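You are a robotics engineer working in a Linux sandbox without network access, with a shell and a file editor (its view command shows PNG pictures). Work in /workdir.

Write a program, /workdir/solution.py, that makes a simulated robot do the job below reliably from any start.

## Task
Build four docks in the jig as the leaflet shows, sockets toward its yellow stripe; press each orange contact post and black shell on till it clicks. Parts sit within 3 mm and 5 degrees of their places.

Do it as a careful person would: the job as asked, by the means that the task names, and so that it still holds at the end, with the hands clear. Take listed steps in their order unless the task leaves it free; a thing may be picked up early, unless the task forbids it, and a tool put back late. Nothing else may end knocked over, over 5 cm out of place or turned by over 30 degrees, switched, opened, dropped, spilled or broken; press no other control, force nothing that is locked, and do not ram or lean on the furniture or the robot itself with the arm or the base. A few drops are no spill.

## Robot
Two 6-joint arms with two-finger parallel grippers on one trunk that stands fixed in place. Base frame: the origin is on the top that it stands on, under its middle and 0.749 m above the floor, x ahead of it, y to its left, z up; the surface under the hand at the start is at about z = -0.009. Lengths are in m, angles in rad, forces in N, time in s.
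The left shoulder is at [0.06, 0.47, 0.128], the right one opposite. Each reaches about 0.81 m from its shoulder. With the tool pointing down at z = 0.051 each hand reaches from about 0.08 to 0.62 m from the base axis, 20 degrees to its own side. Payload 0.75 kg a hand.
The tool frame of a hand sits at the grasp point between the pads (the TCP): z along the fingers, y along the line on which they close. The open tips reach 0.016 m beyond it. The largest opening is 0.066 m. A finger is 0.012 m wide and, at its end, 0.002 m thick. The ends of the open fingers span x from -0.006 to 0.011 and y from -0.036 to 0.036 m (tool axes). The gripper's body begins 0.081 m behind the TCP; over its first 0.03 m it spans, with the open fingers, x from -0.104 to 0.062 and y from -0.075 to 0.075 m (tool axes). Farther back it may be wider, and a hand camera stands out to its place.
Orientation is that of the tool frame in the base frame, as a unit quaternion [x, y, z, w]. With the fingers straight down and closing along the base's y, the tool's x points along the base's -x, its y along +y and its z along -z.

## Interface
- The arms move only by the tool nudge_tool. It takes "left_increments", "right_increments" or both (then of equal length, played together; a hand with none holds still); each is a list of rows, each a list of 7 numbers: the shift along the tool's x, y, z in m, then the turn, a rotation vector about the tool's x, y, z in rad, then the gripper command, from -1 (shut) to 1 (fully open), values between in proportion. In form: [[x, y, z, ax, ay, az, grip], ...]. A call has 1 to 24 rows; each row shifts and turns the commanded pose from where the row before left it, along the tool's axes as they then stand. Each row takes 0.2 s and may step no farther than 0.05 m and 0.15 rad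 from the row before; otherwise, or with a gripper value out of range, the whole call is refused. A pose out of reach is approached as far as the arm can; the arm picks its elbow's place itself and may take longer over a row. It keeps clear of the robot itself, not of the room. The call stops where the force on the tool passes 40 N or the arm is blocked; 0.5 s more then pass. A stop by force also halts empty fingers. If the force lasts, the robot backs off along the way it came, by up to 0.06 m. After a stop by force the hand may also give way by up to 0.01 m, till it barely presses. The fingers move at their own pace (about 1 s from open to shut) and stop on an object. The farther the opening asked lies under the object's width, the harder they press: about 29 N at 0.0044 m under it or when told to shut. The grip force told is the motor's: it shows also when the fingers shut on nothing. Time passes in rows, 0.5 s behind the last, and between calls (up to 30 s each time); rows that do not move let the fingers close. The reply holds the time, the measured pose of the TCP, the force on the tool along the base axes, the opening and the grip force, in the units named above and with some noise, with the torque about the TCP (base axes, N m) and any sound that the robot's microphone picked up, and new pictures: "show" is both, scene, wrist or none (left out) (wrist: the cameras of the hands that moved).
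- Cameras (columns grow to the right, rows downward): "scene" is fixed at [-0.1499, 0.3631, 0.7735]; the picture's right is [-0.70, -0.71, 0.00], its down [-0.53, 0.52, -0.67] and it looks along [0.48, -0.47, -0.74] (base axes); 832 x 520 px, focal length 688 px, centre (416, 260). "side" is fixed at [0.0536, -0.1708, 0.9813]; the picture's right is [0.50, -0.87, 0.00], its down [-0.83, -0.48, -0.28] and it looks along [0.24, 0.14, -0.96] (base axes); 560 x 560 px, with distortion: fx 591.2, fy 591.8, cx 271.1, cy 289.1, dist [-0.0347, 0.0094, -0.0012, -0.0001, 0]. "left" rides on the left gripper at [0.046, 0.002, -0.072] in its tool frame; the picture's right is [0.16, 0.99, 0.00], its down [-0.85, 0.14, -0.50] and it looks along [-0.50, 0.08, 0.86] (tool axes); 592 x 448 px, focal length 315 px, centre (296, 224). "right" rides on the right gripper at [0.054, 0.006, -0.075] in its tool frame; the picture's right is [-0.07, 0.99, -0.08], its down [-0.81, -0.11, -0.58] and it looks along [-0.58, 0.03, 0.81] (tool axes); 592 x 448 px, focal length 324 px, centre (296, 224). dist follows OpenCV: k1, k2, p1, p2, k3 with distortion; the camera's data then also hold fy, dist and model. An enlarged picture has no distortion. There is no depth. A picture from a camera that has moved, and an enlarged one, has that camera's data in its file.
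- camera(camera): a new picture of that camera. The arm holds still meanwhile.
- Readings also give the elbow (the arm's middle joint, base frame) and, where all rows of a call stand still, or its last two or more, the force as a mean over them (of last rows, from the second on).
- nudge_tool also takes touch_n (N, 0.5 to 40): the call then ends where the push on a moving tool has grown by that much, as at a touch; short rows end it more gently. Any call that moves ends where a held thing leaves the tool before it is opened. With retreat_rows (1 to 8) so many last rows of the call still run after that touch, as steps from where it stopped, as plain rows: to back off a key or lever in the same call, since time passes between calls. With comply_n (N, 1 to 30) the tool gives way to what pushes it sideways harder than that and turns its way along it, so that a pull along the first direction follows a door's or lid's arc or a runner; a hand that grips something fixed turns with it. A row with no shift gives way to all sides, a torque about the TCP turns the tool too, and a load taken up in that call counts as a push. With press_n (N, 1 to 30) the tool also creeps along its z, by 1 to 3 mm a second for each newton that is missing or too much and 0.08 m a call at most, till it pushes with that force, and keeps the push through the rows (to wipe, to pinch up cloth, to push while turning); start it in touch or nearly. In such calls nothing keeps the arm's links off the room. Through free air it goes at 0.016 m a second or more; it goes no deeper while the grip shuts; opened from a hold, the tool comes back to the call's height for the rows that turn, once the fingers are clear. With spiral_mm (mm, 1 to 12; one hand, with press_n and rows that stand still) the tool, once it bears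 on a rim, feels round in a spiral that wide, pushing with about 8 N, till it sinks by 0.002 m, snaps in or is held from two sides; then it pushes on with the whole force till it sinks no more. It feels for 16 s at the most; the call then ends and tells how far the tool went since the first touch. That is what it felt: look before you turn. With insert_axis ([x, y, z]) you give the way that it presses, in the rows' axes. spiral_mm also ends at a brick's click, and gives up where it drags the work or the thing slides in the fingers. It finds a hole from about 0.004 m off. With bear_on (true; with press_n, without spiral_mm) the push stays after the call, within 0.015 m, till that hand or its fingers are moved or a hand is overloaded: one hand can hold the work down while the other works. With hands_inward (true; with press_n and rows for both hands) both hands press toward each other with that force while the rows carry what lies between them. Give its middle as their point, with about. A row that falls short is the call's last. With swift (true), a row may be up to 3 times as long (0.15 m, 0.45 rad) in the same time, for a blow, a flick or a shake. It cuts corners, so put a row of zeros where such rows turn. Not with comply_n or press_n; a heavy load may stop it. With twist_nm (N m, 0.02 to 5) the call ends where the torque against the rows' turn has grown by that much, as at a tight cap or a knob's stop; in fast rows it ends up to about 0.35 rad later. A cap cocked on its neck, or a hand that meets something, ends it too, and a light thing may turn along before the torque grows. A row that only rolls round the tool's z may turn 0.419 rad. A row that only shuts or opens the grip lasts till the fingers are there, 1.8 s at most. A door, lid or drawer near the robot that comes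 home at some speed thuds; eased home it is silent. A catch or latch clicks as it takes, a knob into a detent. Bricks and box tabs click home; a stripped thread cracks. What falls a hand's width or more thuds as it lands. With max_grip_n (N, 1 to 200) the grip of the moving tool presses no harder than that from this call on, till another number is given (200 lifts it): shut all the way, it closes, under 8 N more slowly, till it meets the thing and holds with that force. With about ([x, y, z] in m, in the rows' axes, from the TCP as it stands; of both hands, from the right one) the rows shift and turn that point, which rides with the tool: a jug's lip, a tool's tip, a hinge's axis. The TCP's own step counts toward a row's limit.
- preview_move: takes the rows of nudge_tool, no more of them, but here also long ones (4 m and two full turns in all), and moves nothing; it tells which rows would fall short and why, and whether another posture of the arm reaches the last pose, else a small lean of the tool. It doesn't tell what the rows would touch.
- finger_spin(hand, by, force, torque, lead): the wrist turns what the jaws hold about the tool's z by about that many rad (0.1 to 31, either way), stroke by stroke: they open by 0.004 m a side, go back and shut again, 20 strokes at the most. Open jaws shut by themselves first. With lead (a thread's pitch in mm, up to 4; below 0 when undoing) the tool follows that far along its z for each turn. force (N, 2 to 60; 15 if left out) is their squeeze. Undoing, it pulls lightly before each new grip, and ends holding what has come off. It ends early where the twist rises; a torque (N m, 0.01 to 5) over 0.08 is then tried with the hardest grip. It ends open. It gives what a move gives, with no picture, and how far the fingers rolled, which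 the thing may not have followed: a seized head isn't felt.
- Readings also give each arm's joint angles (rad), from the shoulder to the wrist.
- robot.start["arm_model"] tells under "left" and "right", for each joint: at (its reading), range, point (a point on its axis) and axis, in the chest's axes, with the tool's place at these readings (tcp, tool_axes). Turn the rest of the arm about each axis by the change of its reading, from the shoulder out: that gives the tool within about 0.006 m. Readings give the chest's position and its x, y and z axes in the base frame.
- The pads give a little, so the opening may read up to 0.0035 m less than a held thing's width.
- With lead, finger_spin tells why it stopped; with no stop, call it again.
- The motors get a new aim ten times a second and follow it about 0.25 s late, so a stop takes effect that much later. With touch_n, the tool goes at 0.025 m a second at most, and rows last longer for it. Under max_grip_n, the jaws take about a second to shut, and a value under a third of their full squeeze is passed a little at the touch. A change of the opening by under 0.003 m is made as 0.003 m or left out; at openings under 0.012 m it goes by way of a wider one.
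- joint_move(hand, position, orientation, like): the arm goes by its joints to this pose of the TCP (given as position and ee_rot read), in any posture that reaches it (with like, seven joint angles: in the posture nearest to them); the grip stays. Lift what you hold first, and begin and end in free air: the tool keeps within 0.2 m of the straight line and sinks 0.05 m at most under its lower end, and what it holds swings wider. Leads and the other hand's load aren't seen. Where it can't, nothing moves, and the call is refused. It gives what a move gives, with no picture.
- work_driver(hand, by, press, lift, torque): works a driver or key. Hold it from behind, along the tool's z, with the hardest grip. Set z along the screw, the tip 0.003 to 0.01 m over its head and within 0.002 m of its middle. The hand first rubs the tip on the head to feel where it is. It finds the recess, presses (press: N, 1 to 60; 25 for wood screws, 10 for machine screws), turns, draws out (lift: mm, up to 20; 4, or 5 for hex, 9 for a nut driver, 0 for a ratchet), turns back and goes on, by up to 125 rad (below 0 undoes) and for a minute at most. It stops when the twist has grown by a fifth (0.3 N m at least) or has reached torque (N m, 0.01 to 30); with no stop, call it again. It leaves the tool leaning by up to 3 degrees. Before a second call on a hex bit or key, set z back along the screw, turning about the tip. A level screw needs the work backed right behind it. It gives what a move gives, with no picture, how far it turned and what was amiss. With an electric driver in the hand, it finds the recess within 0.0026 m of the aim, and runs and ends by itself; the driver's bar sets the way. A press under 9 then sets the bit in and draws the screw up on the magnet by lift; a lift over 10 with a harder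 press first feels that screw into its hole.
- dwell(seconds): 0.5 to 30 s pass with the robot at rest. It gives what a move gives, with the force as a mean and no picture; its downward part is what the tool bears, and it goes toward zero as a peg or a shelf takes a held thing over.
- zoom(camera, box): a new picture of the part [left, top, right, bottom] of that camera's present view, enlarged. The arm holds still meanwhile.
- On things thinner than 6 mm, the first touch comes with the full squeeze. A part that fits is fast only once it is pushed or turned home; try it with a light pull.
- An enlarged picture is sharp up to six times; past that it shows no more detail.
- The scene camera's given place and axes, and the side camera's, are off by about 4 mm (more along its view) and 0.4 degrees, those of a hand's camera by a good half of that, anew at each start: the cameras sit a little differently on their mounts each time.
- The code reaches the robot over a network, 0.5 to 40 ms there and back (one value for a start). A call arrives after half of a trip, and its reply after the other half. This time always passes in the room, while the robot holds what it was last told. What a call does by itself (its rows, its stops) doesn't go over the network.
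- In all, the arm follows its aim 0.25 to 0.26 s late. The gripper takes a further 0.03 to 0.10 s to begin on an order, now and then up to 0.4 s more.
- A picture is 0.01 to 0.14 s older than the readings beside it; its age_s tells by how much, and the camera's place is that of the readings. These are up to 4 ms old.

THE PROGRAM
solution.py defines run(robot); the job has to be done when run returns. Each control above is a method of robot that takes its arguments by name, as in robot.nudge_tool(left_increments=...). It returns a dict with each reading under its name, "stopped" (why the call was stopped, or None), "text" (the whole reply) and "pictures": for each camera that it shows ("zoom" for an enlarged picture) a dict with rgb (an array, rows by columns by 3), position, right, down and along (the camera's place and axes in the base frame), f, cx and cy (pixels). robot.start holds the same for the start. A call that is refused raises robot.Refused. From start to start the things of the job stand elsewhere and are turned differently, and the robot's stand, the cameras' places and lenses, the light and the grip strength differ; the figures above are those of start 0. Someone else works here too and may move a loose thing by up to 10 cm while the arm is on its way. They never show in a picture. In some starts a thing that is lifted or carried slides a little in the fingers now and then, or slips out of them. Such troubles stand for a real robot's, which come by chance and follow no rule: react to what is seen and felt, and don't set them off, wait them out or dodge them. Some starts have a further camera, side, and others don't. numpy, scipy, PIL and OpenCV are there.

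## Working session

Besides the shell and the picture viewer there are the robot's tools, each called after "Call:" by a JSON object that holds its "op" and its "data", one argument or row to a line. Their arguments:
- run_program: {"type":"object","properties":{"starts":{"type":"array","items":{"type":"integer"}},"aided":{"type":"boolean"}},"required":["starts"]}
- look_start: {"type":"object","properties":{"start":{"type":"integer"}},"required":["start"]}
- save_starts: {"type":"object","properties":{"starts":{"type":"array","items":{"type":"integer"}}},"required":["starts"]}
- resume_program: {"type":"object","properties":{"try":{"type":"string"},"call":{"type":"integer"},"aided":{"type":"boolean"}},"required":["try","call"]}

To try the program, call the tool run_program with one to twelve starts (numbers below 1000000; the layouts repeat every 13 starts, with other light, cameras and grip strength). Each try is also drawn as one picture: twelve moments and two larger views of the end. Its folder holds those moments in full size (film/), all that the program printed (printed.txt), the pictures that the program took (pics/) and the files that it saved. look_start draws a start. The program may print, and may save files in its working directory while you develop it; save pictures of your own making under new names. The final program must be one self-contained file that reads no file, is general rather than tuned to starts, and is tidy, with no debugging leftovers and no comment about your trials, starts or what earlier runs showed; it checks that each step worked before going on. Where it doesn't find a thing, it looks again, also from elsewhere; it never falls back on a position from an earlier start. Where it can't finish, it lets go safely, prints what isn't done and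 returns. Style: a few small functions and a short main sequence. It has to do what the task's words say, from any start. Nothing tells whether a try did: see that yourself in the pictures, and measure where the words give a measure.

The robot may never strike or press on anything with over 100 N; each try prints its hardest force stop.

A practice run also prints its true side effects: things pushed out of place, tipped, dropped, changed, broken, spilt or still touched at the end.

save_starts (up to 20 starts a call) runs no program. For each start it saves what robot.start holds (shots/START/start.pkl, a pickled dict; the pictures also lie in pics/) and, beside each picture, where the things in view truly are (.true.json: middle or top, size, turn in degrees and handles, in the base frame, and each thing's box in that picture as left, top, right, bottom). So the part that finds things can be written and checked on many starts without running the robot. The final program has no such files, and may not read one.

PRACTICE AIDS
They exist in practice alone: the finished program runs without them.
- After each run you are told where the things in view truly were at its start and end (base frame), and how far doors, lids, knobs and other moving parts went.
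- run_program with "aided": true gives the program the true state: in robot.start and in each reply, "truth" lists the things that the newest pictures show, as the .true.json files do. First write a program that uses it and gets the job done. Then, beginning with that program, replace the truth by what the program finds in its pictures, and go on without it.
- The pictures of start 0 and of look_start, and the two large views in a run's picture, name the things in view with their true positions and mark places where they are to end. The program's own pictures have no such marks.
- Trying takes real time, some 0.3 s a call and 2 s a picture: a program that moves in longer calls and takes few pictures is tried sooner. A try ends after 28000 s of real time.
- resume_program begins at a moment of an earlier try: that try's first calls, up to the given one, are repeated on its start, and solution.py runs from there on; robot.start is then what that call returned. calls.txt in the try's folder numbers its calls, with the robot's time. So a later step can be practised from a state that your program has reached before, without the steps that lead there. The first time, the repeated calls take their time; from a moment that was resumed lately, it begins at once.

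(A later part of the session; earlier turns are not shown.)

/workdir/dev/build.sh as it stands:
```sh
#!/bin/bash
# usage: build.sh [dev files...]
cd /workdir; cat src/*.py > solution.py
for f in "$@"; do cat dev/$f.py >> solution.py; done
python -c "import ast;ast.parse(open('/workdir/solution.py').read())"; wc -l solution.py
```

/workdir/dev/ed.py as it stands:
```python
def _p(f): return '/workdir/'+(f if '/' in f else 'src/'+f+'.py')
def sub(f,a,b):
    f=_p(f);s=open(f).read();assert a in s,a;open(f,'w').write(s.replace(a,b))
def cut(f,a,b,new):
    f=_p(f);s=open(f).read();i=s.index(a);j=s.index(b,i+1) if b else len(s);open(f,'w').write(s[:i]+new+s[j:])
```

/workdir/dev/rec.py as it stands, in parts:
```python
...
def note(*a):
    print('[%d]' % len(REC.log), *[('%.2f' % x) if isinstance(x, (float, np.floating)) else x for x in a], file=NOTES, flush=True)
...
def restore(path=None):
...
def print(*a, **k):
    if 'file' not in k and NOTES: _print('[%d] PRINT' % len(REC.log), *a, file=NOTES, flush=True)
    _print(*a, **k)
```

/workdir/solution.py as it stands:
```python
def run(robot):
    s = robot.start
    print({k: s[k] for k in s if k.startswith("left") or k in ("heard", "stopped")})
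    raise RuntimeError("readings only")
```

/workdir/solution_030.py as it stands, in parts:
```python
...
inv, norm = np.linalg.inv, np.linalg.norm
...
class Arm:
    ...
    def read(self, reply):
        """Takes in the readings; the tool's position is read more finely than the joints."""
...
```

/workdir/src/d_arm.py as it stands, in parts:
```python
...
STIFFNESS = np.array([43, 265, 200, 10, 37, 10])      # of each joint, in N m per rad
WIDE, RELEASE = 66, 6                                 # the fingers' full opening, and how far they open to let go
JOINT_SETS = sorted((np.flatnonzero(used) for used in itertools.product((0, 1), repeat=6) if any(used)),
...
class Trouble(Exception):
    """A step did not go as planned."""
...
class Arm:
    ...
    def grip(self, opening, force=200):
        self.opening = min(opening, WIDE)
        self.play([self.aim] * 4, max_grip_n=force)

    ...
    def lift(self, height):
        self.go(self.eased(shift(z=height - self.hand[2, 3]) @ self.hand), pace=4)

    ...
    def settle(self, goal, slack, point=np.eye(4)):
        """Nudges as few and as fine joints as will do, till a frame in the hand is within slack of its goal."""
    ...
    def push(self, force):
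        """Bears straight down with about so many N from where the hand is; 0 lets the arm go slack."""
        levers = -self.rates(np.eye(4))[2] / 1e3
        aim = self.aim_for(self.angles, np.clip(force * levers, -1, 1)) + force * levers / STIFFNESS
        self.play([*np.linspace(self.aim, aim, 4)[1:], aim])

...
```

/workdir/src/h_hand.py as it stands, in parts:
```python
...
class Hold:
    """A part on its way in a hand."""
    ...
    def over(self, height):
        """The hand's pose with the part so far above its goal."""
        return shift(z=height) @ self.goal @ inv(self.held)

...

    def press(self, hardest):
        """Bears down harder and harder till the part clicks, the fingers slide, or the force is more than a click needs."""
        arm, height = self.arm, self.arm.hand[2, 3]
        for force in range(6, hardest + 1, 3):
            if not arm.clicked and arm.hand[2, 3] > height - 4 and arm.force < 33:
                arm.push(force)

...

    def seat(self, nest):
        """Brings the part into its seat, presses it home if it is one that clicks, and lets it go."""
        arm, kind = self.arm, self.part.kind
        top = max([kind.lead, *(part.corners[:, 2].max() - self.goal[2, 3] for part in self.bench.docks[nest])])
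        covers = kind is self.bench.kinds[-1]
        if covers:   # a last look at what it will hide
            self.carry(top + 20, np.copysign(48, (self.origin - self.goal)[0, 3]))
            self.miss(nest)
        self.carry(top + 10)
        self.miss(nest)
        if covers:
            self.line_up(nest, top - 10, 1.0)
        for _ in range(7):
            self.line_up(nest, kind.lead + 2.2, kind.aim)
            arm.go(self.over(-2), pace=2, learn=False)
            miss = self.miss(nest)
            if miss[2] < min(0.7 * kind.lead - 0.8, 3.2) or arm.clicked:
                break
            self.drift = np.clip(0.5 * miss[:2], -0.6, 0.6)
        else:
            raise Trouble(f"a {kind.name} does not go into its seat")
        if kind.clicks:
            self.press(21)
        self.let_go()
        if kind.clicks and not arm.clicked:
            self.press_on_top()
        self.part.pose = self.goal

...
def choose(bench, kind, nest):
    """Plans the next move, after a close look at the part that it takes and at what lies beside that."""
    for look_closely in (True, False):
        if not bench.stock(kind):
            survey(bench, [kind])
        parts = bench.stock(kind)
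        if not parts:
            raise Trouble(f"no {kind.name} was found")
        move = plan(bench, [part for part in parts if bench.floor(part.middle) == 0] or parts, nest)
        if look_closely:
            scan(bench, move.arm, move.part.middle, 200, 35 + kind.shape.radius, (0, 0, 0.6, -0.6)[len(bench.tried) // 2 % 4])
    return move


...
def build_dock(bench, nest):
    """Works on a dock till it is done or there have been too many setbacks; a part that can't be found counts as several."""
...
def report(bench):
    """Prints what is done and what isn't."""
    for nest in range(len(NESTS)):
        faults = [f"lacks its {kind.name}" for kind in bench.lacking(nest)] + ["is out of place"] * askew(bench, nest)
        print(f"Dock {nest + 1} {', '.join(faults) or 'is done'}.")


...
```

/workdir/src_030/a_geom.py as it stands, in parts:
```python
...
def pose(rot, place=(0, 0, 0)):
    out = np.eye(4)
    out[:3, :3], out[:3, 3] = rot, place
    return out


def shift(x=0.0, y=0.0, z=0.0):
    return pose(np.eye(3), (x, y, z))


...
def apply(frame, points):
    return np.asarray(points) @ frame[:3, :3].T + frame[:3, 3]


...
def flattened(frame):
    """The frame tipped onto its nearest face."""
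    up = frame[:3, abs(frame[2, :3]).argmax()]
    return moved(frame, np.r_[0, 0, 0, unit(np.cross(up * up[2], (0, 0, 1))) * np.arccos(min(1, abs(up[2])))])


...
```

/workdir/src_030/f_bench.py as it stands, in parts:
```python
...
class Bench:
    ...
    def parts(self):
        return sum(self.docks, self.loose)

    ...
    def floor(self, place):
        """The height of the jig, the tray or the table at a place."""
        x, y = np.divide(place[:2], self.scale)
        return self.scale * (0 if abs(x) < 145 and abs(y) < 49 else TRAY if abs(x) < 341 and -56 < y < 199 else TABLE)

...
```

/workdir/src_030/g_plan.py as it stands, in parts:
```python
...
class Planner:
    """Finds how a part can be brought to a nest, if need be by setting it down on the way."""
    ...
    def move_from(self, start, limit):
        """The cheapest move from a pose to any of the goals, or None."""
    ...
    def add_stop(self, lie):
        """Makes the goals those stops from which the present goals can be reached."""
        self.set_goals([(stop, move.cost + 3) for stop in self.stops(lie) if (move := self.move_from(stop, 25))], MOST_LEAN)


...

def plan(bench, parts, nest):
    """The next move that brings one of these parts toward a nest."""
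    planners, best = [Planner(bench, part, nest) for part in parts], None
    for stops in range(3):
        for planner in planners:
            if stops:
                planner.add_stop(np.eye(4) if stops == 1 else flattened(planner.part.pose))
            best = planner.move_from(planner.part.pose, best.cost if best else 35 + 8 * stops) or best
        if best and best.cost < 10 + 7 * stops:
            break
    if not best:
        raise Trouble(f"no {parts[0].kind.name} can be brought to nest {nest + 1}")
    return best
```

Call:
{"op": "resume_program", "data": {
  "try": "030_start209",
  "call": 314
}}

```text
start 209: the program crashed; ended at 676 s after 0 calls; force stops 0; side effects: new post is still touched; picture: runs/032_start209/film.png
truly, at the start (base frame, m): base plate middle [0.248, 0.194, 0.013], turned -99.0 degrees; circuit board middle [0.399, 0.103, 0.015], turned -87.0 degrees; ring weight middle [0.33, 0.149, 0.011], turned -87.0 degrees; base plate middle [0.253, 0.291, 0.013], turned 132.0 degrees; circuit board middle [0.403, 0.035, 0.015], turned -87.0 degrees; ring weight middle [0.332, 0.105, 0.011], turned -87.0 degrees; base plate middle [0.366, 0.195, 0.013], turned -152.0 degrees; circuit board middle [0.401, -0.031, 0.015], turned -122.0 degrees; ring weight middle [0.348, 0.049, 0.007], turned -50.0 degrees; base plate middle [0.395, 0.271, 0.013], turned 147.0 degrees; circuit board middle [0.41, -0.101, 0.015], turned -87.0 degrees; ring weight middle [0.337, 0.019, 0.011], turned -87.0 degrees; contact post middle [0.324, -0.011, 0.008], turned -97.0 degrees; dock shell middle [0.266, -0.223, 0.024], turned 81.0 degrees; contact post middle [0.354, -0.059, 0.02], turned 86.0 degrees; dock shell middle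 [0.276, -0.308, 0.024], turned -113.0 degrees
truly, at the end (base frame, m): base plate middle [0.246, 0.098, 0.026], turned -87.0 degrees; circuit board middle [0.246, 0.098, 0.027], turned -86.0 degrees; ring weight middle [0.33, 0.149, 0.011], turned -87.0 degrees; base plate middle [0.253, 0.291, 0.013], turned 132.0 degrees; circuit board middle [0.403, 0.035, 0.015], turned -87.0 degrees; ring weight middle [0.256, 0.099, 0.027], turned -83.0 degrees; base plate middle [0.366, 0.194, 0.013], turned -151.0 degrees; ring weight middle [0.348, 0.049, 0.007], turned -50.0 degrees; base plate middle [0.395, 0.271, 0.013], turned 147.0 degrees; circuit board middle [0.41, -0.101, 0.015], turned -87.0 degrees; ring weight middle [0.337, 0.018, 0.011], turned -87.0 degrees; contact post middle [0.324, -0.011, 0.008], turned -97.0 degrees; dock shell middle [0.266, -0.223, 0.024], turned 81.0 degrees; contact post middle [0.235, 0.099, 0.042], turned 94.0 degrees; dock shell middle [0.276, -0.308, 0.024], turned -113.0 degrees; contact post middle [0.188, -0.214, 0.002], turned 113.0 degrees
{'stopped': None, 'left_position': [0.2341, 0.1011, 0.0605], 'left_ee_rot': [-0.081, 0.989, -0.061, 0.108], 'left_wrist_force': [7.2, -6.6, 21.0], 'left_moment': [-0.19, -0.21, -0.13], 'left_width': 0.0123, 'left_grasp_force': 22.6, 'left_joint angles': [1.215, 0.194, 0.0, 1.929, -0.229, 0.857, 1.513], 'left_elbow': [0.1012, 0.3609, 0.4111], "left joints allow a turn about the tool's z of": [4.538, -1.396]}
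Traceback (most recent call last):
  File "solution.py", line 4, in run
    raise RuntimeError("readings only")
RuntimeError: readings only
```

Call:
{"op": "resume_program", "data": {
  "try": "030_start209",
  "call": 322
}}

```text
start 209: the program crashed; ended at 692 s after 0 calls; force stops 0; side effects: new post is still touched; picture: runs/033_start209/film.png
truly, at the start (base frame, m): base plate middle [0.248, 0.194, 0.013], turned -99.0 degrees; circuit board middle [0.399, 0.103, 0.015], turned -87.0 degrees; ring weight middle [0.33, 0.149, 0.011], turned -87.0 degrees; base plate middle [0.253, 0.291, 0.013], turned 132.0 degrees; circuit board middle [0.403, 0.035, 0.015], turned -87.0 degrees; ring weight middle [0.332, 0.105, 0.011], turned -87.0 degrees; base plate middle [0.366, 0.195, 0.013], turned -152.0 degrees; circuit board middle [0.401, -0.031, 0.015], turned -122.0 degrees; ring weight middle [0.348, 0.049, 0.007], turned -50.0 degrees; base plate middle [0.395, 0.271, 0.013], turned 147.0 degrees; circuit board middle [0.41, -0.101, 0.015], turned -87.0 degrees; ring weight middle [0.337, 0.019, 0.011], turned -87.0 degrees; contact post middle [0.324, -0.011, 0.008], turned -97.0 degrees; dock shell middle [0.266, -0.223, 0.024], turned 81.0 degrees; contact post middle [0.354, -0.059, 0.02], turned 86.0 degrees; dock shell middle [0.276, -0.308, 0.024], turned -113.0 degrees
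truly, at the end (base frame, m): base plate middle [0.247, 0.098, 0.026], turned -87.0 degrees; circuit board middle [0.248, 0.097, 0.027], turned -87.0 degrees; ring weight middle [0.33, 0.149, 0.011], turned -87.0 degrees; base plate middle [0.253, 0.291, 0.013], turned 132.0 degrees; circuit board middle [0.403, 0.035, 0.015], turned -87.0 degrees; ring weight middle [0.257, 0.098, 0.027], turned -81.0 degrees; base plate middle [0.366, 0.194, 0.013], turned -151.0 degrees; ring weight middle [0.348, 0.049, 0.007], turned -50.0 degrees; base plate middle [0.395, 0.271, 0.013], turned 147.0 degrees; circuit board middle [0.41, -0.101, 0.015], turned -87.0 degrees; ring weight middle [0.337, 0.018, 0.011], turned -87.0 degrees; contact post middle [0.324, -0.011, 0.008], turned -97.0 degrees; dock shell middle [0.266, -0.223, 0.024], turned 81.0 degrees; contact post middle [0.239, 0.096, 0.042], turned 91.0 degrees; dock shell middle [0.276, -0.308, 0.024], turned -113.0 degrees; contact post middle [0.188, -0.214, 0.002], turned 113.0 degrees
{'stopped': None, 'left_position': [0.2349, 0.0956, 0.0677], 'left_ee_rot': [-0.061, 0.987, -0.066, 0.137], 'left_wrist_force': [1.1, -0.7, 12.1], 'left_moment': [-0.11, -0.09, -0.03], 'left_width': 0.0, 'left_grasp_force': 18.3, 'left_joint angles': [1.244, 0.185, 0.0, 1.923, -0.305, 0.853, 1.546], 'left_elbow': [0.0972, 0.3619, 0.4121], "left joints allow a turn about the tool's z of": [4.538, -1.396]}
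Traceback (most recent call last):
  File "solution.py", line 4, in run
    raise RuntimeError("readings only")
RuntimeError: readings only
```

```bash
cd /workdir; cp solution_030.py solution.py; cd dev; cat > y7.py <<'E'
import re,glob,sys,collections,numpy as np
np.set_printoptions(precision=1,suppress=True,linewidth=200)
D=collections.defaultdict(list)
for f in sorted(glob.glob('/workdir/runs/02[5-9]*/notes.txt')):
    for blk in open(f).read().split('CHECKPOINT')[1:]:
        k=blk.split()[0]
        if k not in('post','shell'): continue
        P=[(int(a),np.array(d.replace('|',' ').split(),float)[:3],h.strip()) for a,F,d,h in re.findall(r'push (\d+) F\(([^)]*)\) \[([^\]]*)\](.*)',blk) if int(a)>0]
        if not P or sum(p[0]==6 for p in P)>1: continue
        c=np.cumsum([np.zeros(3)]+[p[1] for p in P],0)[:-1]
        D[k].append((np.linalg.norm(c[:,:2],axis=1).max(),-c[:,2].min(),np.linalg.norm(c,axis=1).max()))
for k,v in D.items(): print(k,len(v),np.percentile(v,[50,90,97,100],axis=0).T)
E
python y7.py; for r in 029_start116 029_start117 028_start103 029_start114; do echo $r; grep -E "CHECKPOINT (post|shell)" ../runs/$r/notes.txt | tr '\n' ' '; echo; done; cat resume.txt; ls *.py | tr '\n' ' '
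```

```text
post 136 [[0.5 1.4 1.6 3.5]
 [0.4 0.8 0.9 1.2]
 [0.6 1.5 1.7 3.5]]
shell 142 [[0.7 1.7 2.  2.5]
 [0.4 0.9 1.1 3.3]
 [0.8 1.8 2.3 4.1]]
029_start116
[215] CHECKPOINT post nest 0 [4, 4, 4, 4, 4] [255] CHECKPOINT shell nest 0 [4, 4, 4, 4, 4] [481] CHECKPOINT post nest 3 [4, 4, 4, 4, 4] [523] CHECKPOINT shell nest 3 [4, 4, 4, 4, 4] [692] CHECKPOINT post nest 2 [4, 4, 4, 4, 4] [727] CHECKPOINT post nest 2 [4, 4, 4, 4, 4] [762] CHECKPOINT post nest 2 [4, 4, 4, 4, 4] [804] CHECKPOINT shell nest 2 [4, 4, 4, 4, 4] [955] CHECKPOINT post nest 1 [4, 4, 4, 4, 4] [992] CHECKPOINT post nest 1 [4, 4, 4, 4, 4] [1026] CHECKPOINT post nest 1 [4, 4, 4, 4, 4] [1064] CHECKPOINT shell nest 1 [4, 4, 4, 4, 4] 
029_start117
[243] CHECKPOINT post nest 0 [4, 4, 4, 4, 4] [284] CHECKPOINT shell nest 0 [4, 4, 4, 4, 4] [484] CHECKPOINT post nest 3 [4, 4, 4, 4, 4] [513] CHECKPOINT shell nest 3 [4, 4, 4, 4, 4] [664] CHECKPOINT post nest 2 [4, 4, 4, 4, 4] [694] CHECKPOINT post nest 2 [4, 4, 4, 4, 4] [727] CHECKPOINT post nest 2 [4, 4, 4, 4, 4] [778] CHECKPOINT shell nest 2 [4, 4, 4, 4, 4] [939] CHECKPOINT post nest 1 [4, 4, 4, 4, 4] [975] CHECKPOINT post nest 1 [4, 4, 4, 4, 4] [1007] CHECKPOINT post nest 1 [4, 4, 4, 4, 4] [1043] CHECKPOINT shell nest 1 [4, 4, 4, 4, 4] 
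028_start103
[204] CHECKPOINT post nest 0 [4, 4, 4, 4, 4] [254] CHECKPOINT shell nest 0 [4, 4, 4, 4, 4] [431] CHECKPOINT post nest 3 [4, 4, 4, 4, 4] [474] CHECKPOINT shell nest 3 [4, 4, 4, 4, 4] [648] CHECKPOINT post nest 2 [4, 4, 4, 4, 4] [681] CHECKPOINT post nest 2 [4, 4, 4, 4, 4] [712] CHECKPOINT post nest 2 [4, 4, 4, 4, 4] [744] CHECKPOINT shell nest 2 [4, 4, 4, 4, 4] [933] CHECKPOINT post nest 1 [4, 4, 4, 4, 4] [972] CHECKPOINT post nest 1 [4, 4, 4, 4, 4] [1013] CHECKPOINT post nest 1 [4, 4, 4, 4, 4] [1050] CHECKPOINT shell nest 1 [4, 4, 4, 4, 4] 
029_start114
[256] CHECKPOINT post nest 0 [4, 4, 4, 4, 4] [336] CHECKPOINT shell nest 0 [4, 4, 4, 4, 4] [672] CHECKPOINT post nest 3 [4, 4, 4, 4, 4] [701] CHECKPOINT post nest 3 [4, 4, 4, 4, 4] [736] CHECKPOINT post nest 3 [4, 4, 4, 4, 4] [777] CHECKPOINT shell nest 3 [4, 4, 4, 4, 4] [970] CHECKPOINT post nest 2 [4, 4, 4, 4, 4] [1008] CHECKPOINT post nest 2 [4, 4, 4, 4, 4] [1046] CHECKPOINT post nest 2 [4, 4, 4, 4, 4] [1089] CHECKPOINT shell nest 2 [4, 4, 4, 4, 4] [1253] CHECKPOINT post nest 1 [4, 4, 4, 4, 4] [1285] CHECKPOINT post nest 1 [4, 4, 4, 4, 4] [1316] CHECKPOINT post nest 1 [4, 4, 4, 4, 4] [1356] CHECKPOINT shell nest 1 [4, 4, 4, 4, 4] [1462] CHECKPOINT shell nest 1 [4, 4, 4, 4, 4] 
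/workdir/runs/026_start28/state_1178.pkl
b5.py bycall.py crop.py e.py ed.py g10.py g2.py g3.py g4.py g5.py g6.py g7.py g8.py g9.py g_plate.py ids.py j1.py j2.py j3.py j4.py j5.py j6.py j7.py j8.py j9.py k1.py k2.py k3.py k4.py k5.py kin.py lay.py lg.py m1.py m2.py m3.py m4.py m5.py m6.py m7.py mont.py mr.py mr2.py o1.py o2.py off.py pl.py plot.py probe_head.py q.py q2.py q3.py q4.py q5.py q6.py q7.py q8.py q9.py qj.py rec.py s1.py s2.py s3.py s4.py s5.py s6.py see.py sl.py st.py syn.py t1.py t2.py t3.py vis0.py w1.py w2.py w3.py w4.py w5.py w6.py x1.py x2.py x3.py x4.py x5.py x6.py x7.py x8.py y1.py y10.py y2.py y3.py y4.py y5.py y6.py y7.py y8.py y9.py 
```

```bash
cd /workdir/dev; cat > e.py <<'E'
from ed import *
cut('h_hand','    def press(self, hardest):','    def seat(self, nest):','''    def press(self, hardest, hand):
        """Bears down harder and harder till the part clicks, the hand slides from this pose, or the force gets too high."""
        arm = self.arm
        for force in range(6, hardest + 1, 3):
            slide = (arm.hand - hand)[:3, 3]
            if not arm.clicked and max(norm(slide[:2]), -slide[2]) < 4 and arm.force < 33:
                arm.push(force)

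    def press_on_top(self):
        """Presses a part that stands in its seat home with the fingertips, which shut lightly round any pins on it."""
        arm, shape = self.arm, self.part.kind.shape
        top = pose(self.over(0)[:3, :3], apply(self.goal, shape.pieces[0][-1].mean(0)))
        arm.grip(AJAR)
        for height in (9, 2.5):
            arm.go(shift(z=height) @ top, pace=4)
            arm.settle(shift(z=height) @ top, (0.7, 0.7, 1.2, 0.03, 0.03, 0.03))
        arm.grip(0, 7)
        self.held = inv(arm.hand) @ self.goal
        arm.go(shift(z=-3) @ top, pace=2, learn=False)
        self.press(30, top)
        arm.push(0)
        arm.grip(AJAR)
        arm.lift(top[2, 3] + 20)
        if not arm.clicked:
            raise Trouble(f"a {self.part.kind.name} did not click")

''')
sub('h_hand','self.press(21)','self.press(21, arm.hand)')
sub('d_arm',"WIDE, RELEASE = 66, 6                                 # the fingers' full opening, and how far they open to let go",
 "WIDE, AJAR, RELEASE = 66, 14, 6                       # two openings of the fingers, and how far they open to let go")
cut('g_plan','def plan(bench, parts, nest):',None,'''def best_move(bench, parts, nest):
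    """The first move of the cheapest way to bring one of these parts to a nest, or None."""
    planners, best = [Planner(bench, part, nest) for part in parts], None
    for stops in range(3):
        for planner in planners:
            if stops:
                planner.add_stop(np.eye(4) if stops == 1 else flattened(planner.part.pose))
            best = planner.move_from(planner.part.pose, best.cost if best else 35 + 8 * stops) or best
        if best and best.cost < 10 + 7 * stops:
            break
    return best


def plan(bench, parts, nest):
    """The next move that brings one of these parts toward a nest; those that lie on the jig go first."""
    for on_jig in (True, False):
        if move := best_move(bench, [part for part in parts if (bench.floor(part.middle) == 0) == on_jig], nest):
            return move
    raise Trouble(f"no {parts[0].kind.name} can be brought to nest {nest + 1}")
''')
E
python e.py; cat > mr3.py <<'E'
_press = Hold.press
def press(s, hardest, hand):
    if hardest > 21: _press(s, hardest, hand)
Hold.press = press
def main(robot):
    bench = restore()[0]
    build_dock(bench, int(open('/workdir/dev/nest.txt').read()))
    report(bench)
E
echo 0 > nest.txt; echo /workdir/runs/029_start116/state_215.pkl > resume.txt; ./build.sh rec mr3
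```

```text
1794 solution.py
```

Call:
{"op": "resume_program", "data": {
  "try": "029_start116",
  "call": 215
}}

```text
start 116: the program ran to its end; ended at 888 s after 219 calls; force stops 0; side effects: none; picture: runs/034_start116/film.png
truly, at the start (base frame, m): base plate middle [0.186, 0.202, 0.015], turned 104.0 degrees; circuit board middle [0.366, 0.128, 0.018], turned -77.0 degrees; ring weight middle [0.286, 0.163, 0.013], turned -77.0 degrees; base plate middle [0.185, 0.285, 0.015], turned -119.0 degrees; circuit board middle [0.381, 0.059, 0.018], turned -77.0 degrees; ring weight middle [0.302, 0.134, 0.009], turned 129.0 degrees; base plate middle [0.316, 0.229, 0.015], turned -100.0 degrees; circuit board middle [0.397, -0.011, 0.018], turned -77.0 degrees; ring weight middle [0.315, 0.087, 0.009], turned -109.0 degrees; base plate middle [0.32, 0.332, 0.015], turned 33.0 degrees; circuit board middle [0.412, -0.08, 0.018], turned -77.0 degrees; ring weight middle [0.316, 0.03, 0.013], turned -77.0 degrees; contact post middle [0.312, -0.03, 0.01], turned -165.0 degrees; dock shell middle [0.281, -0.224, 0.027], turned -61.0 degrees; contact post middle [0.389, -0.147, 0.01], turned -29.0 degrees; dock shell middle [0.285, -0.31, 0.027], turned 96.0 degrees
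truly, at the end (base frame, m): base plate middle [0.186, 0.202, 0.015], turned 104.0 degrees; circuit board middle [0.366, 0.128, 0.018], turned -77.0 degrees; ring weight middle [0.286, 0.163, 0.013], turned -77.0 degrees; base plate middle [0.185, 0.285, 0.015], turned -119.0 degrees; circuit board middle [0.209, 0.095, 0.03], turned -77.0 degrees; ring weight middle [0.302, 0.134, 0.009], turned 129.0 degrees; base plate middle [0.208, 0.096, 0.029], turned -77.0 degrees; circuit board middle [0.397, -0.011, 0.018], turned -77.0 degrees; ring weight middle [0.219, 0.097, 0.03], turned -171.0 degrees; base plate middle [0.32, 0.332, 0.015], turned 33.0 degrees; circuit board middle [0.412, -0.08, 0.018], turned -77.0 degrees; ring weight middle [0.316, 0.03, 0.013], turned -77.0 degrees; contact post middle [0.312, -0.03, 0.01], turned -165.0 degrees; dock shell middle [0.281, -0.224, 0.027], turned -61.0 degrees; dock shell middle [0.208, 0.096, 0.044], turned -77.0 degrees; contact post middle [0.199, 0.093, 0.045], turned 102.0 degrees
Setback: a post did not click.
Dock 1 is done.
Dock 2 lacks its plate, lacks its board, lacks its ring, lacks its post, lacks its shell.
Dock 3 lacks its plate, lacks its board, lacks its ring, lacks its post, lacks its shell.
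Dock 4 lacks its plate, lacks its board, lacks its ring, lacks its post, lacks its shell.
calls 219 real 666 in robot 634 cpu 34 MB [168, 161]
```

```bash
cd /workdir/dev; grep -v identify ../runs/034_start116/notes.txt | cut -c1-150 | grep -E "push|grip|PRINT|PLAN|miss" | head -90
```

```text
[0] PLAN post 0 3.57 right (91.6 88.1 -13.5 | -0.0 0.0 1.8) grip (0.0 0.0 15.3 | 0.0 -8.0 90.0) to (-110.3 -8.8 8.3 | 0.0 0.0 0.0) spare 14 cpu 0.5 la
[9] PLAN post 0 3.57 right (91.6 88.9 -13.0 | 0.0 0.0 1.7) grip (0.0 0.0 15.3 | 0.0 -8.0 90.0) to (-110.3 -8.8 8.3 | 0.0 0.0 0.0) spare 14 cpu 0.5 lag
[11]   grip 27.9 got 28.1 (91.4 83.5 40.7 | -0.1 -7.7 91.7)
[18]   push 0 F(-2 -3 -1) [0.00 0.00 0.00|0.0 0.0 0.0] 
[19]   grip 0.0 got 13.3 (91.1 88.2 1.6 | 0.5 -8.0 91.3)
[20]   grip 0.0 got 12.6 (91.6 88.6 1.7 | 0.3 -8.2 91.4)
[27]   miss [-1.95 0.31 21.88|-1.0 0.4 -0.1] sc 0.84 0.87 0.79 0.86 0.50 goal [0.28 0.33 0.00|0.0 0.0 0.5] trim [-0.90 0.91 -0.07|0.1 -0.2 -0.0] slid 
[29]   miss [1.33 0.04 8.27|0.6 -0.2 0.5] sc 0.84 0.87 0.77 0.84 0.50 goal [0.28 0.44 0.00|0.0 0.0 0.5] trim [-0.64 0.99 -0.23|0.2 -0.2 0.0] slid 0.2 
[37]   miss [0.02 -0.34 10.56|0.7 -0.4 0.5] sc 0.88 0.86 0.78 0.79 0.50 goal [0.27 0.43 0.00|0.0 0.0 0.6] trim [-0.72 0.73 -0.16|0.2 -0.2 0.0] slid 0.
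[39]   miss [-0.25 -0.45 2.44|-0.1 -0.1 -0.4] sc 0.85 0.85 0.77 0.79 0.50 goal [0.68 0.28 0.00|0.0 0.0 0.8] trim [-0.49 0.65 -0.17|0.1 -0.3 0.0] slid 
[40]   push 0 F(-2 -9 -3) [-0.51 0.23 2.85|-0.1 0.2 -0.1] 
[41]   grip 19.9 got 19.4 (-110.0 -9.2 26.6 | -0.9 -7.4 89.6)
[43]   grip 14.0 got 13.7 (-110.2 -10.0 64.4 | -1.1 -7.2 89.8)
[50]   grip 0.0 got 7.2 (-110.4 -9.0 39.6 | -0.6 -7.7 90.0)
[52]   push 6 F(-0 2 13) [0.11 -2.39 -0.75|-0.6 0.1 0.0] 
[53]   push 9 F(1 -5 10) [0.52 -0.66 -0.32|-0.4 0.1 -0.1] 
[54]   push 12 F(3 3 15) [0.30 -0.14 -0.04|-0.3 0.4 -0.1] 
[55]   push 15 F(5 11 19) [0.68 -0.74 0.08|-0.5 0.5 -0.2] 
[56]   push 18 F(5 6 20) [0.67 -1.08 -0.09|-0.7 0.1 -0.2] 
[57]   push 0 F(3 8 3) [0.17 0.06 1.06|0.2 -0.0 0.0] 
[58]   grip 14.0 got 14.4 (-110.0 -14.1 36.8 | 1.4 -5.6 89.5)
[59] PRINT Setback: a post did not click.
[60]   grip 14.4 got 14.4 (-110.2 -15.7 54.7 | 1.6 -5.6 89.7)
[73] PLAN post 0 0.39 left (-108.3 -11.4 9.6 | 0.0 -0.0 -0.1) grip (0.0 0.0 14.7 | 0.0 0.0 90.0) to (-110.3 -8.8 8.3 | 0.0 0.0 0.0) spare 14 cpu 0.2 l
[83] PLAN post 0 0.38 left (-109.3 -10.3 10.9 | 0.0 0.0 -0.1) grip (0.0 0.0 14.7 | 0.0 0.0 90.0) to (-110.3 -8.8 8.3 | 0.0 0.0 0.0) spare 14 cpu 0.2 l
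[85]   grip 27.9 got 28.1 (-108.9 -11.7 66.6 | -0.0 -0.2 90.1)
[91]   push 0 F(0 -1 -1) [0.09 -0.02 0.01|0.0 -0.0 -0.0] 
[92]   grip 0.0 got 13.3 (-109.1 -9.5 25.1 | -0.4 -0.1 90.2)
[93]   grip 0.0 got 12.6 (-109.1 -9.3 25.1 | -0.4 -0.1 90.2)
[99]   miss [-1.90 0.08 19.83|0.5 0.3 -0.0] sc 0.87 0.88 0.79 0.85 0.50 goal [1.24 -0.75 0.00|0.0 0.0 0.2] trim [0.33 0.09 -0.02|0.3 -0.1 0.0] slid 0.
[101]   miss [-0.56 0.17 8.30|-0.0 -0.1 -0.5] sc 0.91 0.84 0.78 0.79 0.59 goal [1.22 -0.82 0.00|0.0 0.0 0.1] trim [0.29 -0.12 -0.10|0.3 -0.1 0.0] slid
[106]   miss [0.21 0.19 9.44|-0.2 -0.4 -0.4] sc 0.92 0.84 0.79 0.80 0.59 goal [1.25 -0.80 0.00|0.0 0.0 -0.0] trim [0.19 -0.04 0.09|0.3 -0.1 -0.1] slid
[108]   miss [0.30 -0.12 2.30|-0.1 -0.4 0.1] sc 0.83 0.82 0.75 0.77 0.63 goal [1.42 0.12 0.00|0.0 0.0 -0.2] trim [0.30 0.09 -0.07|0.3 -0.1 -0.1] slid 
[109]   push 0 F(-1 2 2) [0.02 0.09 0.00|0.0 -0.0 0.0] 
[110]   grip 19.9 got 19.8 (-108.6 -7.9 24.7 | -0.7 0.2 90.0)
[112]   grip 14.0 got 13.7 (-107.9 -7.1 67.7 | -1.0 0.0 90.1)
[118]   grip 0.0 got 10.8 (-108.4 -8.3 37.2 | -0.4 0.1 89.9)
[120]   push 6 F(-0 -0 15) [0.38 -0.30 -0.41|0.0 -0.2 -0.0] 
[121]   push 9 F(2 -6 18) [-0.03 -0.03 -0.15|0.0 -0.2 -0.0] 
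[122]   push 12 F(2 -6 19) [-0.07 0.11 -0.01|0.0 0.0 0.0] 
[123]   push 15 F(2 -7 22) [-0.79 0.19 0.00|0.1 -0.1 -0.4] 
[124]   push 18 F(2 -9 25) [-1.06 -0.08 0.25|0.1 0.1 -0.1] snap
[125]   push 0 F(-2 2 -0) [-1.45 -0.15 0.26|-0.0 0.3 0.0] 
[126]   grip 14.0 got 13.7 (-110.1 -9.0 36.5 | -0.9 0.0 89.3)
[127] PLAN shell 0 6.48 right (303.1 -13.2 -14.4 | 0.0 -0.0 173.0) grip (0.0 0.0 16.3 | 0.0 8.0 -90.0) to (-110.3 0.0 2.6 | 0.0 0.0 0.0) spare 14 cpu 
[135] PLAN shell 0 6.47 right (303.3 -12.6 -14.4 | 0.0 -0.0 173.0) grip (0.0 0.0 16.3 | 0.0 8.0 -90.0) to (-110.3 0.0 2.6 | 0.0 0.0 0.0) spare 14 cpu 
[137]   grip 55.0 got 55.1 (303.0 -6.0 43.3 | 0.0 7.9 83.2)
[142]   push 0 F(1 1 -0) [0.14 -0.56 -0.92|0.0 0.0 -0.2] 
[143]   grip 0.0 got 39.6 (302.5 -13.2 0.5 | 0.1 8.8 83.1)
[144]   grip 0.0 got 37.4 (302.9 -12.9 0.5 | 0.0 8.7 83.2)
[152]   miss [47.07 -0.34 62.77|0.1 0.1 -0.1] sc 0.87 0.90 0.72 0.69 0.81 0.93 goal [0.45 -0.63 0.00|0.0 0.0 -0.1] trim [-0.79 -0.81 -0.08|-0.0 -0.2 -
[155]   miss [-2.15 0.17 50.71|-0.0 -0.3 -0.1] sc 0.86 0.88 0.53 0.50 0.50 0.50 goal [0.45 -0.63 0.00|0.0 0.0 -0.1] trim [-0.65 -0.25 -0.06|-0.0 -0.2 
[157]   miss [0.15 -1.03 30.28|-1.0 0.1 -0.1] sc 0.92 0.87 0.54 0.50 0.50 0.50 goal [0.45 -0.63 0.00|0.0 0.0 -0.1] trim [-0.52 -0.26 -0.39|0.1 -0.2 -0
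[159]   miss [0.28 -0.79 29.41|-0.9 0.1 -0.1] sc 0.93 0.87 0.53 0.50 0.50 0.50 goal [0.45 -0.63 0.00|0.0 0.0 -0.1] trim [-0.70 -0.20 -0.23|0.1 -0.3 0.
[161]   miss [-0.01 -1.28 8.57|0.2 -0.1 0.3] sc 0.95 0.84 0.53 0.50 0.50 0.50 goal [0.45 -0.63 0.00|0.0 0.0 -0.1] trim [-0.74 -0.58 -0.31|0.2 -0.2 0.1
[168]   miss [0.29 0.73 8.37|1.1 0.1 0.4] sc 0.96 0.87 0.50 0.50 0.50 0.50 goal [0.45 -0.63 0.00|0.0 0.0 -0.1] trim [-0.78 -0.39 -0.31|0.3 -0.4 -0.0] 
[178]   miss [-0.13 -0.51 7.66|0.8 0.4 0.4] sc 0.95 0.86 0.50 0.50 0.50 0.50 goal [0.45 -0.63 0.00|0.0 0.0 -0.1] trim [-0.84 -0.43 -0.20|0.3 -0.2 0.0]
[191]   miss [-0.13 0.79 10.52|0.8 -0.0 -0.0] sc 0.96 0.87 0.50 0.50 0.50 0.50 goal [0.45 -0.63 0.00|0.0 0.0 -0.1] trim [-0.71 -0.31 -0.32|0.3 -0.2 0.
[196]   miss [-0.48 -0.42 8.30|0.4 -0.0 -0.0] sc 0.93 0.85 0.50 0.50 0.50 0.50 goal [0.45 -0.63 0.00|0.0 0.0 -0.1] trim [-0.87 -0.51 -0.35|0.3 -0.3 0.
[198]   miss [-0.20 0.21 8.41|0.6 -0.0 -0.0] sc 0.96 0.86 0.50 0.50 0.50 0.50 goal [0.45 -0.63 0.00|0.0 0.0 -0.1] trim [-0.82 -0.46 -0.29|0.3 -0.2 0.1
[200]   miss [0.41 1.20 1.35|0.2 0.1 0.0] sc 0.96 0.82 0.50 0.50 0.50 0.57 goal [0.45 -0.63 0.00|0.0 0.0 -0.1] trim [-0.61 -0.55 -0.28|0.2 -0.2 0.1] s
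[201]   push 0 F(-2 -7 -2) [-0.64 0.48 1.70|0.1 0.2 -0.0] 
[202]   grip 47.0 got 47.2 (-109.8 2.0 21.5 | -0.1 8.5 -90.0)
[204]   grip 14.0 got 14.0 (-110.6 2.4 68.1 | -0.1 8.4 -90.1)
[212]   grip 0.0 got 0.0 (-109.3 -0.6 44.4 | -0.1 8.0 -90.1)
[214]   push 6 F(2 10 15) [0.85 -0.50 -0.25|-0.3 0.3 -0.0] 
[215]   push 9 F(1 -5 10) [1.10 -1.88 0.15|-1.1 0.3 -0.3] 
[216]   push 12 F(4 9 18) [1.28 -1.27 -1.59|-0.7 0.3 -0.2] snap
[217]   push 0 F(-0 6 3) [-0.44 0.60 0.37|-0.0 0.2 -0.1] 
[218]   grip 14.0 got 14.0 (-107.3 -2.6 42.1 | -1.5 6.6 -90.6)
[219] PRINT Dock 1 is done.
[219] PRINT Dock 2 lacks its plate, lacks its board, lacks its ring, lacks its post, lacks its shell.
[219] PRINT Dock 3 lacks its plate, lacks its board, lacks its ring, lacks its post, lacks its shell.
[219] PRINT Dock 4 lacks its plate, lacks its board, lacks its ring, lacks its post, lacks its shell.
[219] PRINT calls 219 real 666 in robot 634 cpu 34 MB [168, 161]
```

```bash
cd /workdir/dev; cat > e.py <<'E'
from ed import *
sub('h_hand','max(norm(slide[:2]), -slide[2]) < 4 and','norm(slide[:2]) < 8 and slide[2] > -4 and')
sub('h_hand','move = plan(bench, [part for part in parts if bench.floor(part.middle) == 0] or parts, nest)','move = plan(bench, parts, nest)')
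E
python e.py; cat > mr3.py <<'E'
_press = Hold.press
def press(s, hardest, hand):
    note('  PRESS', hardest, pp(hand)); _press(s, hardest if hardest > 21 else 6, hand)
Hold.press = press
E
./build.sh rec mr3; ls STOP 2>/dev/null
```

```text
1790 solution.py
```

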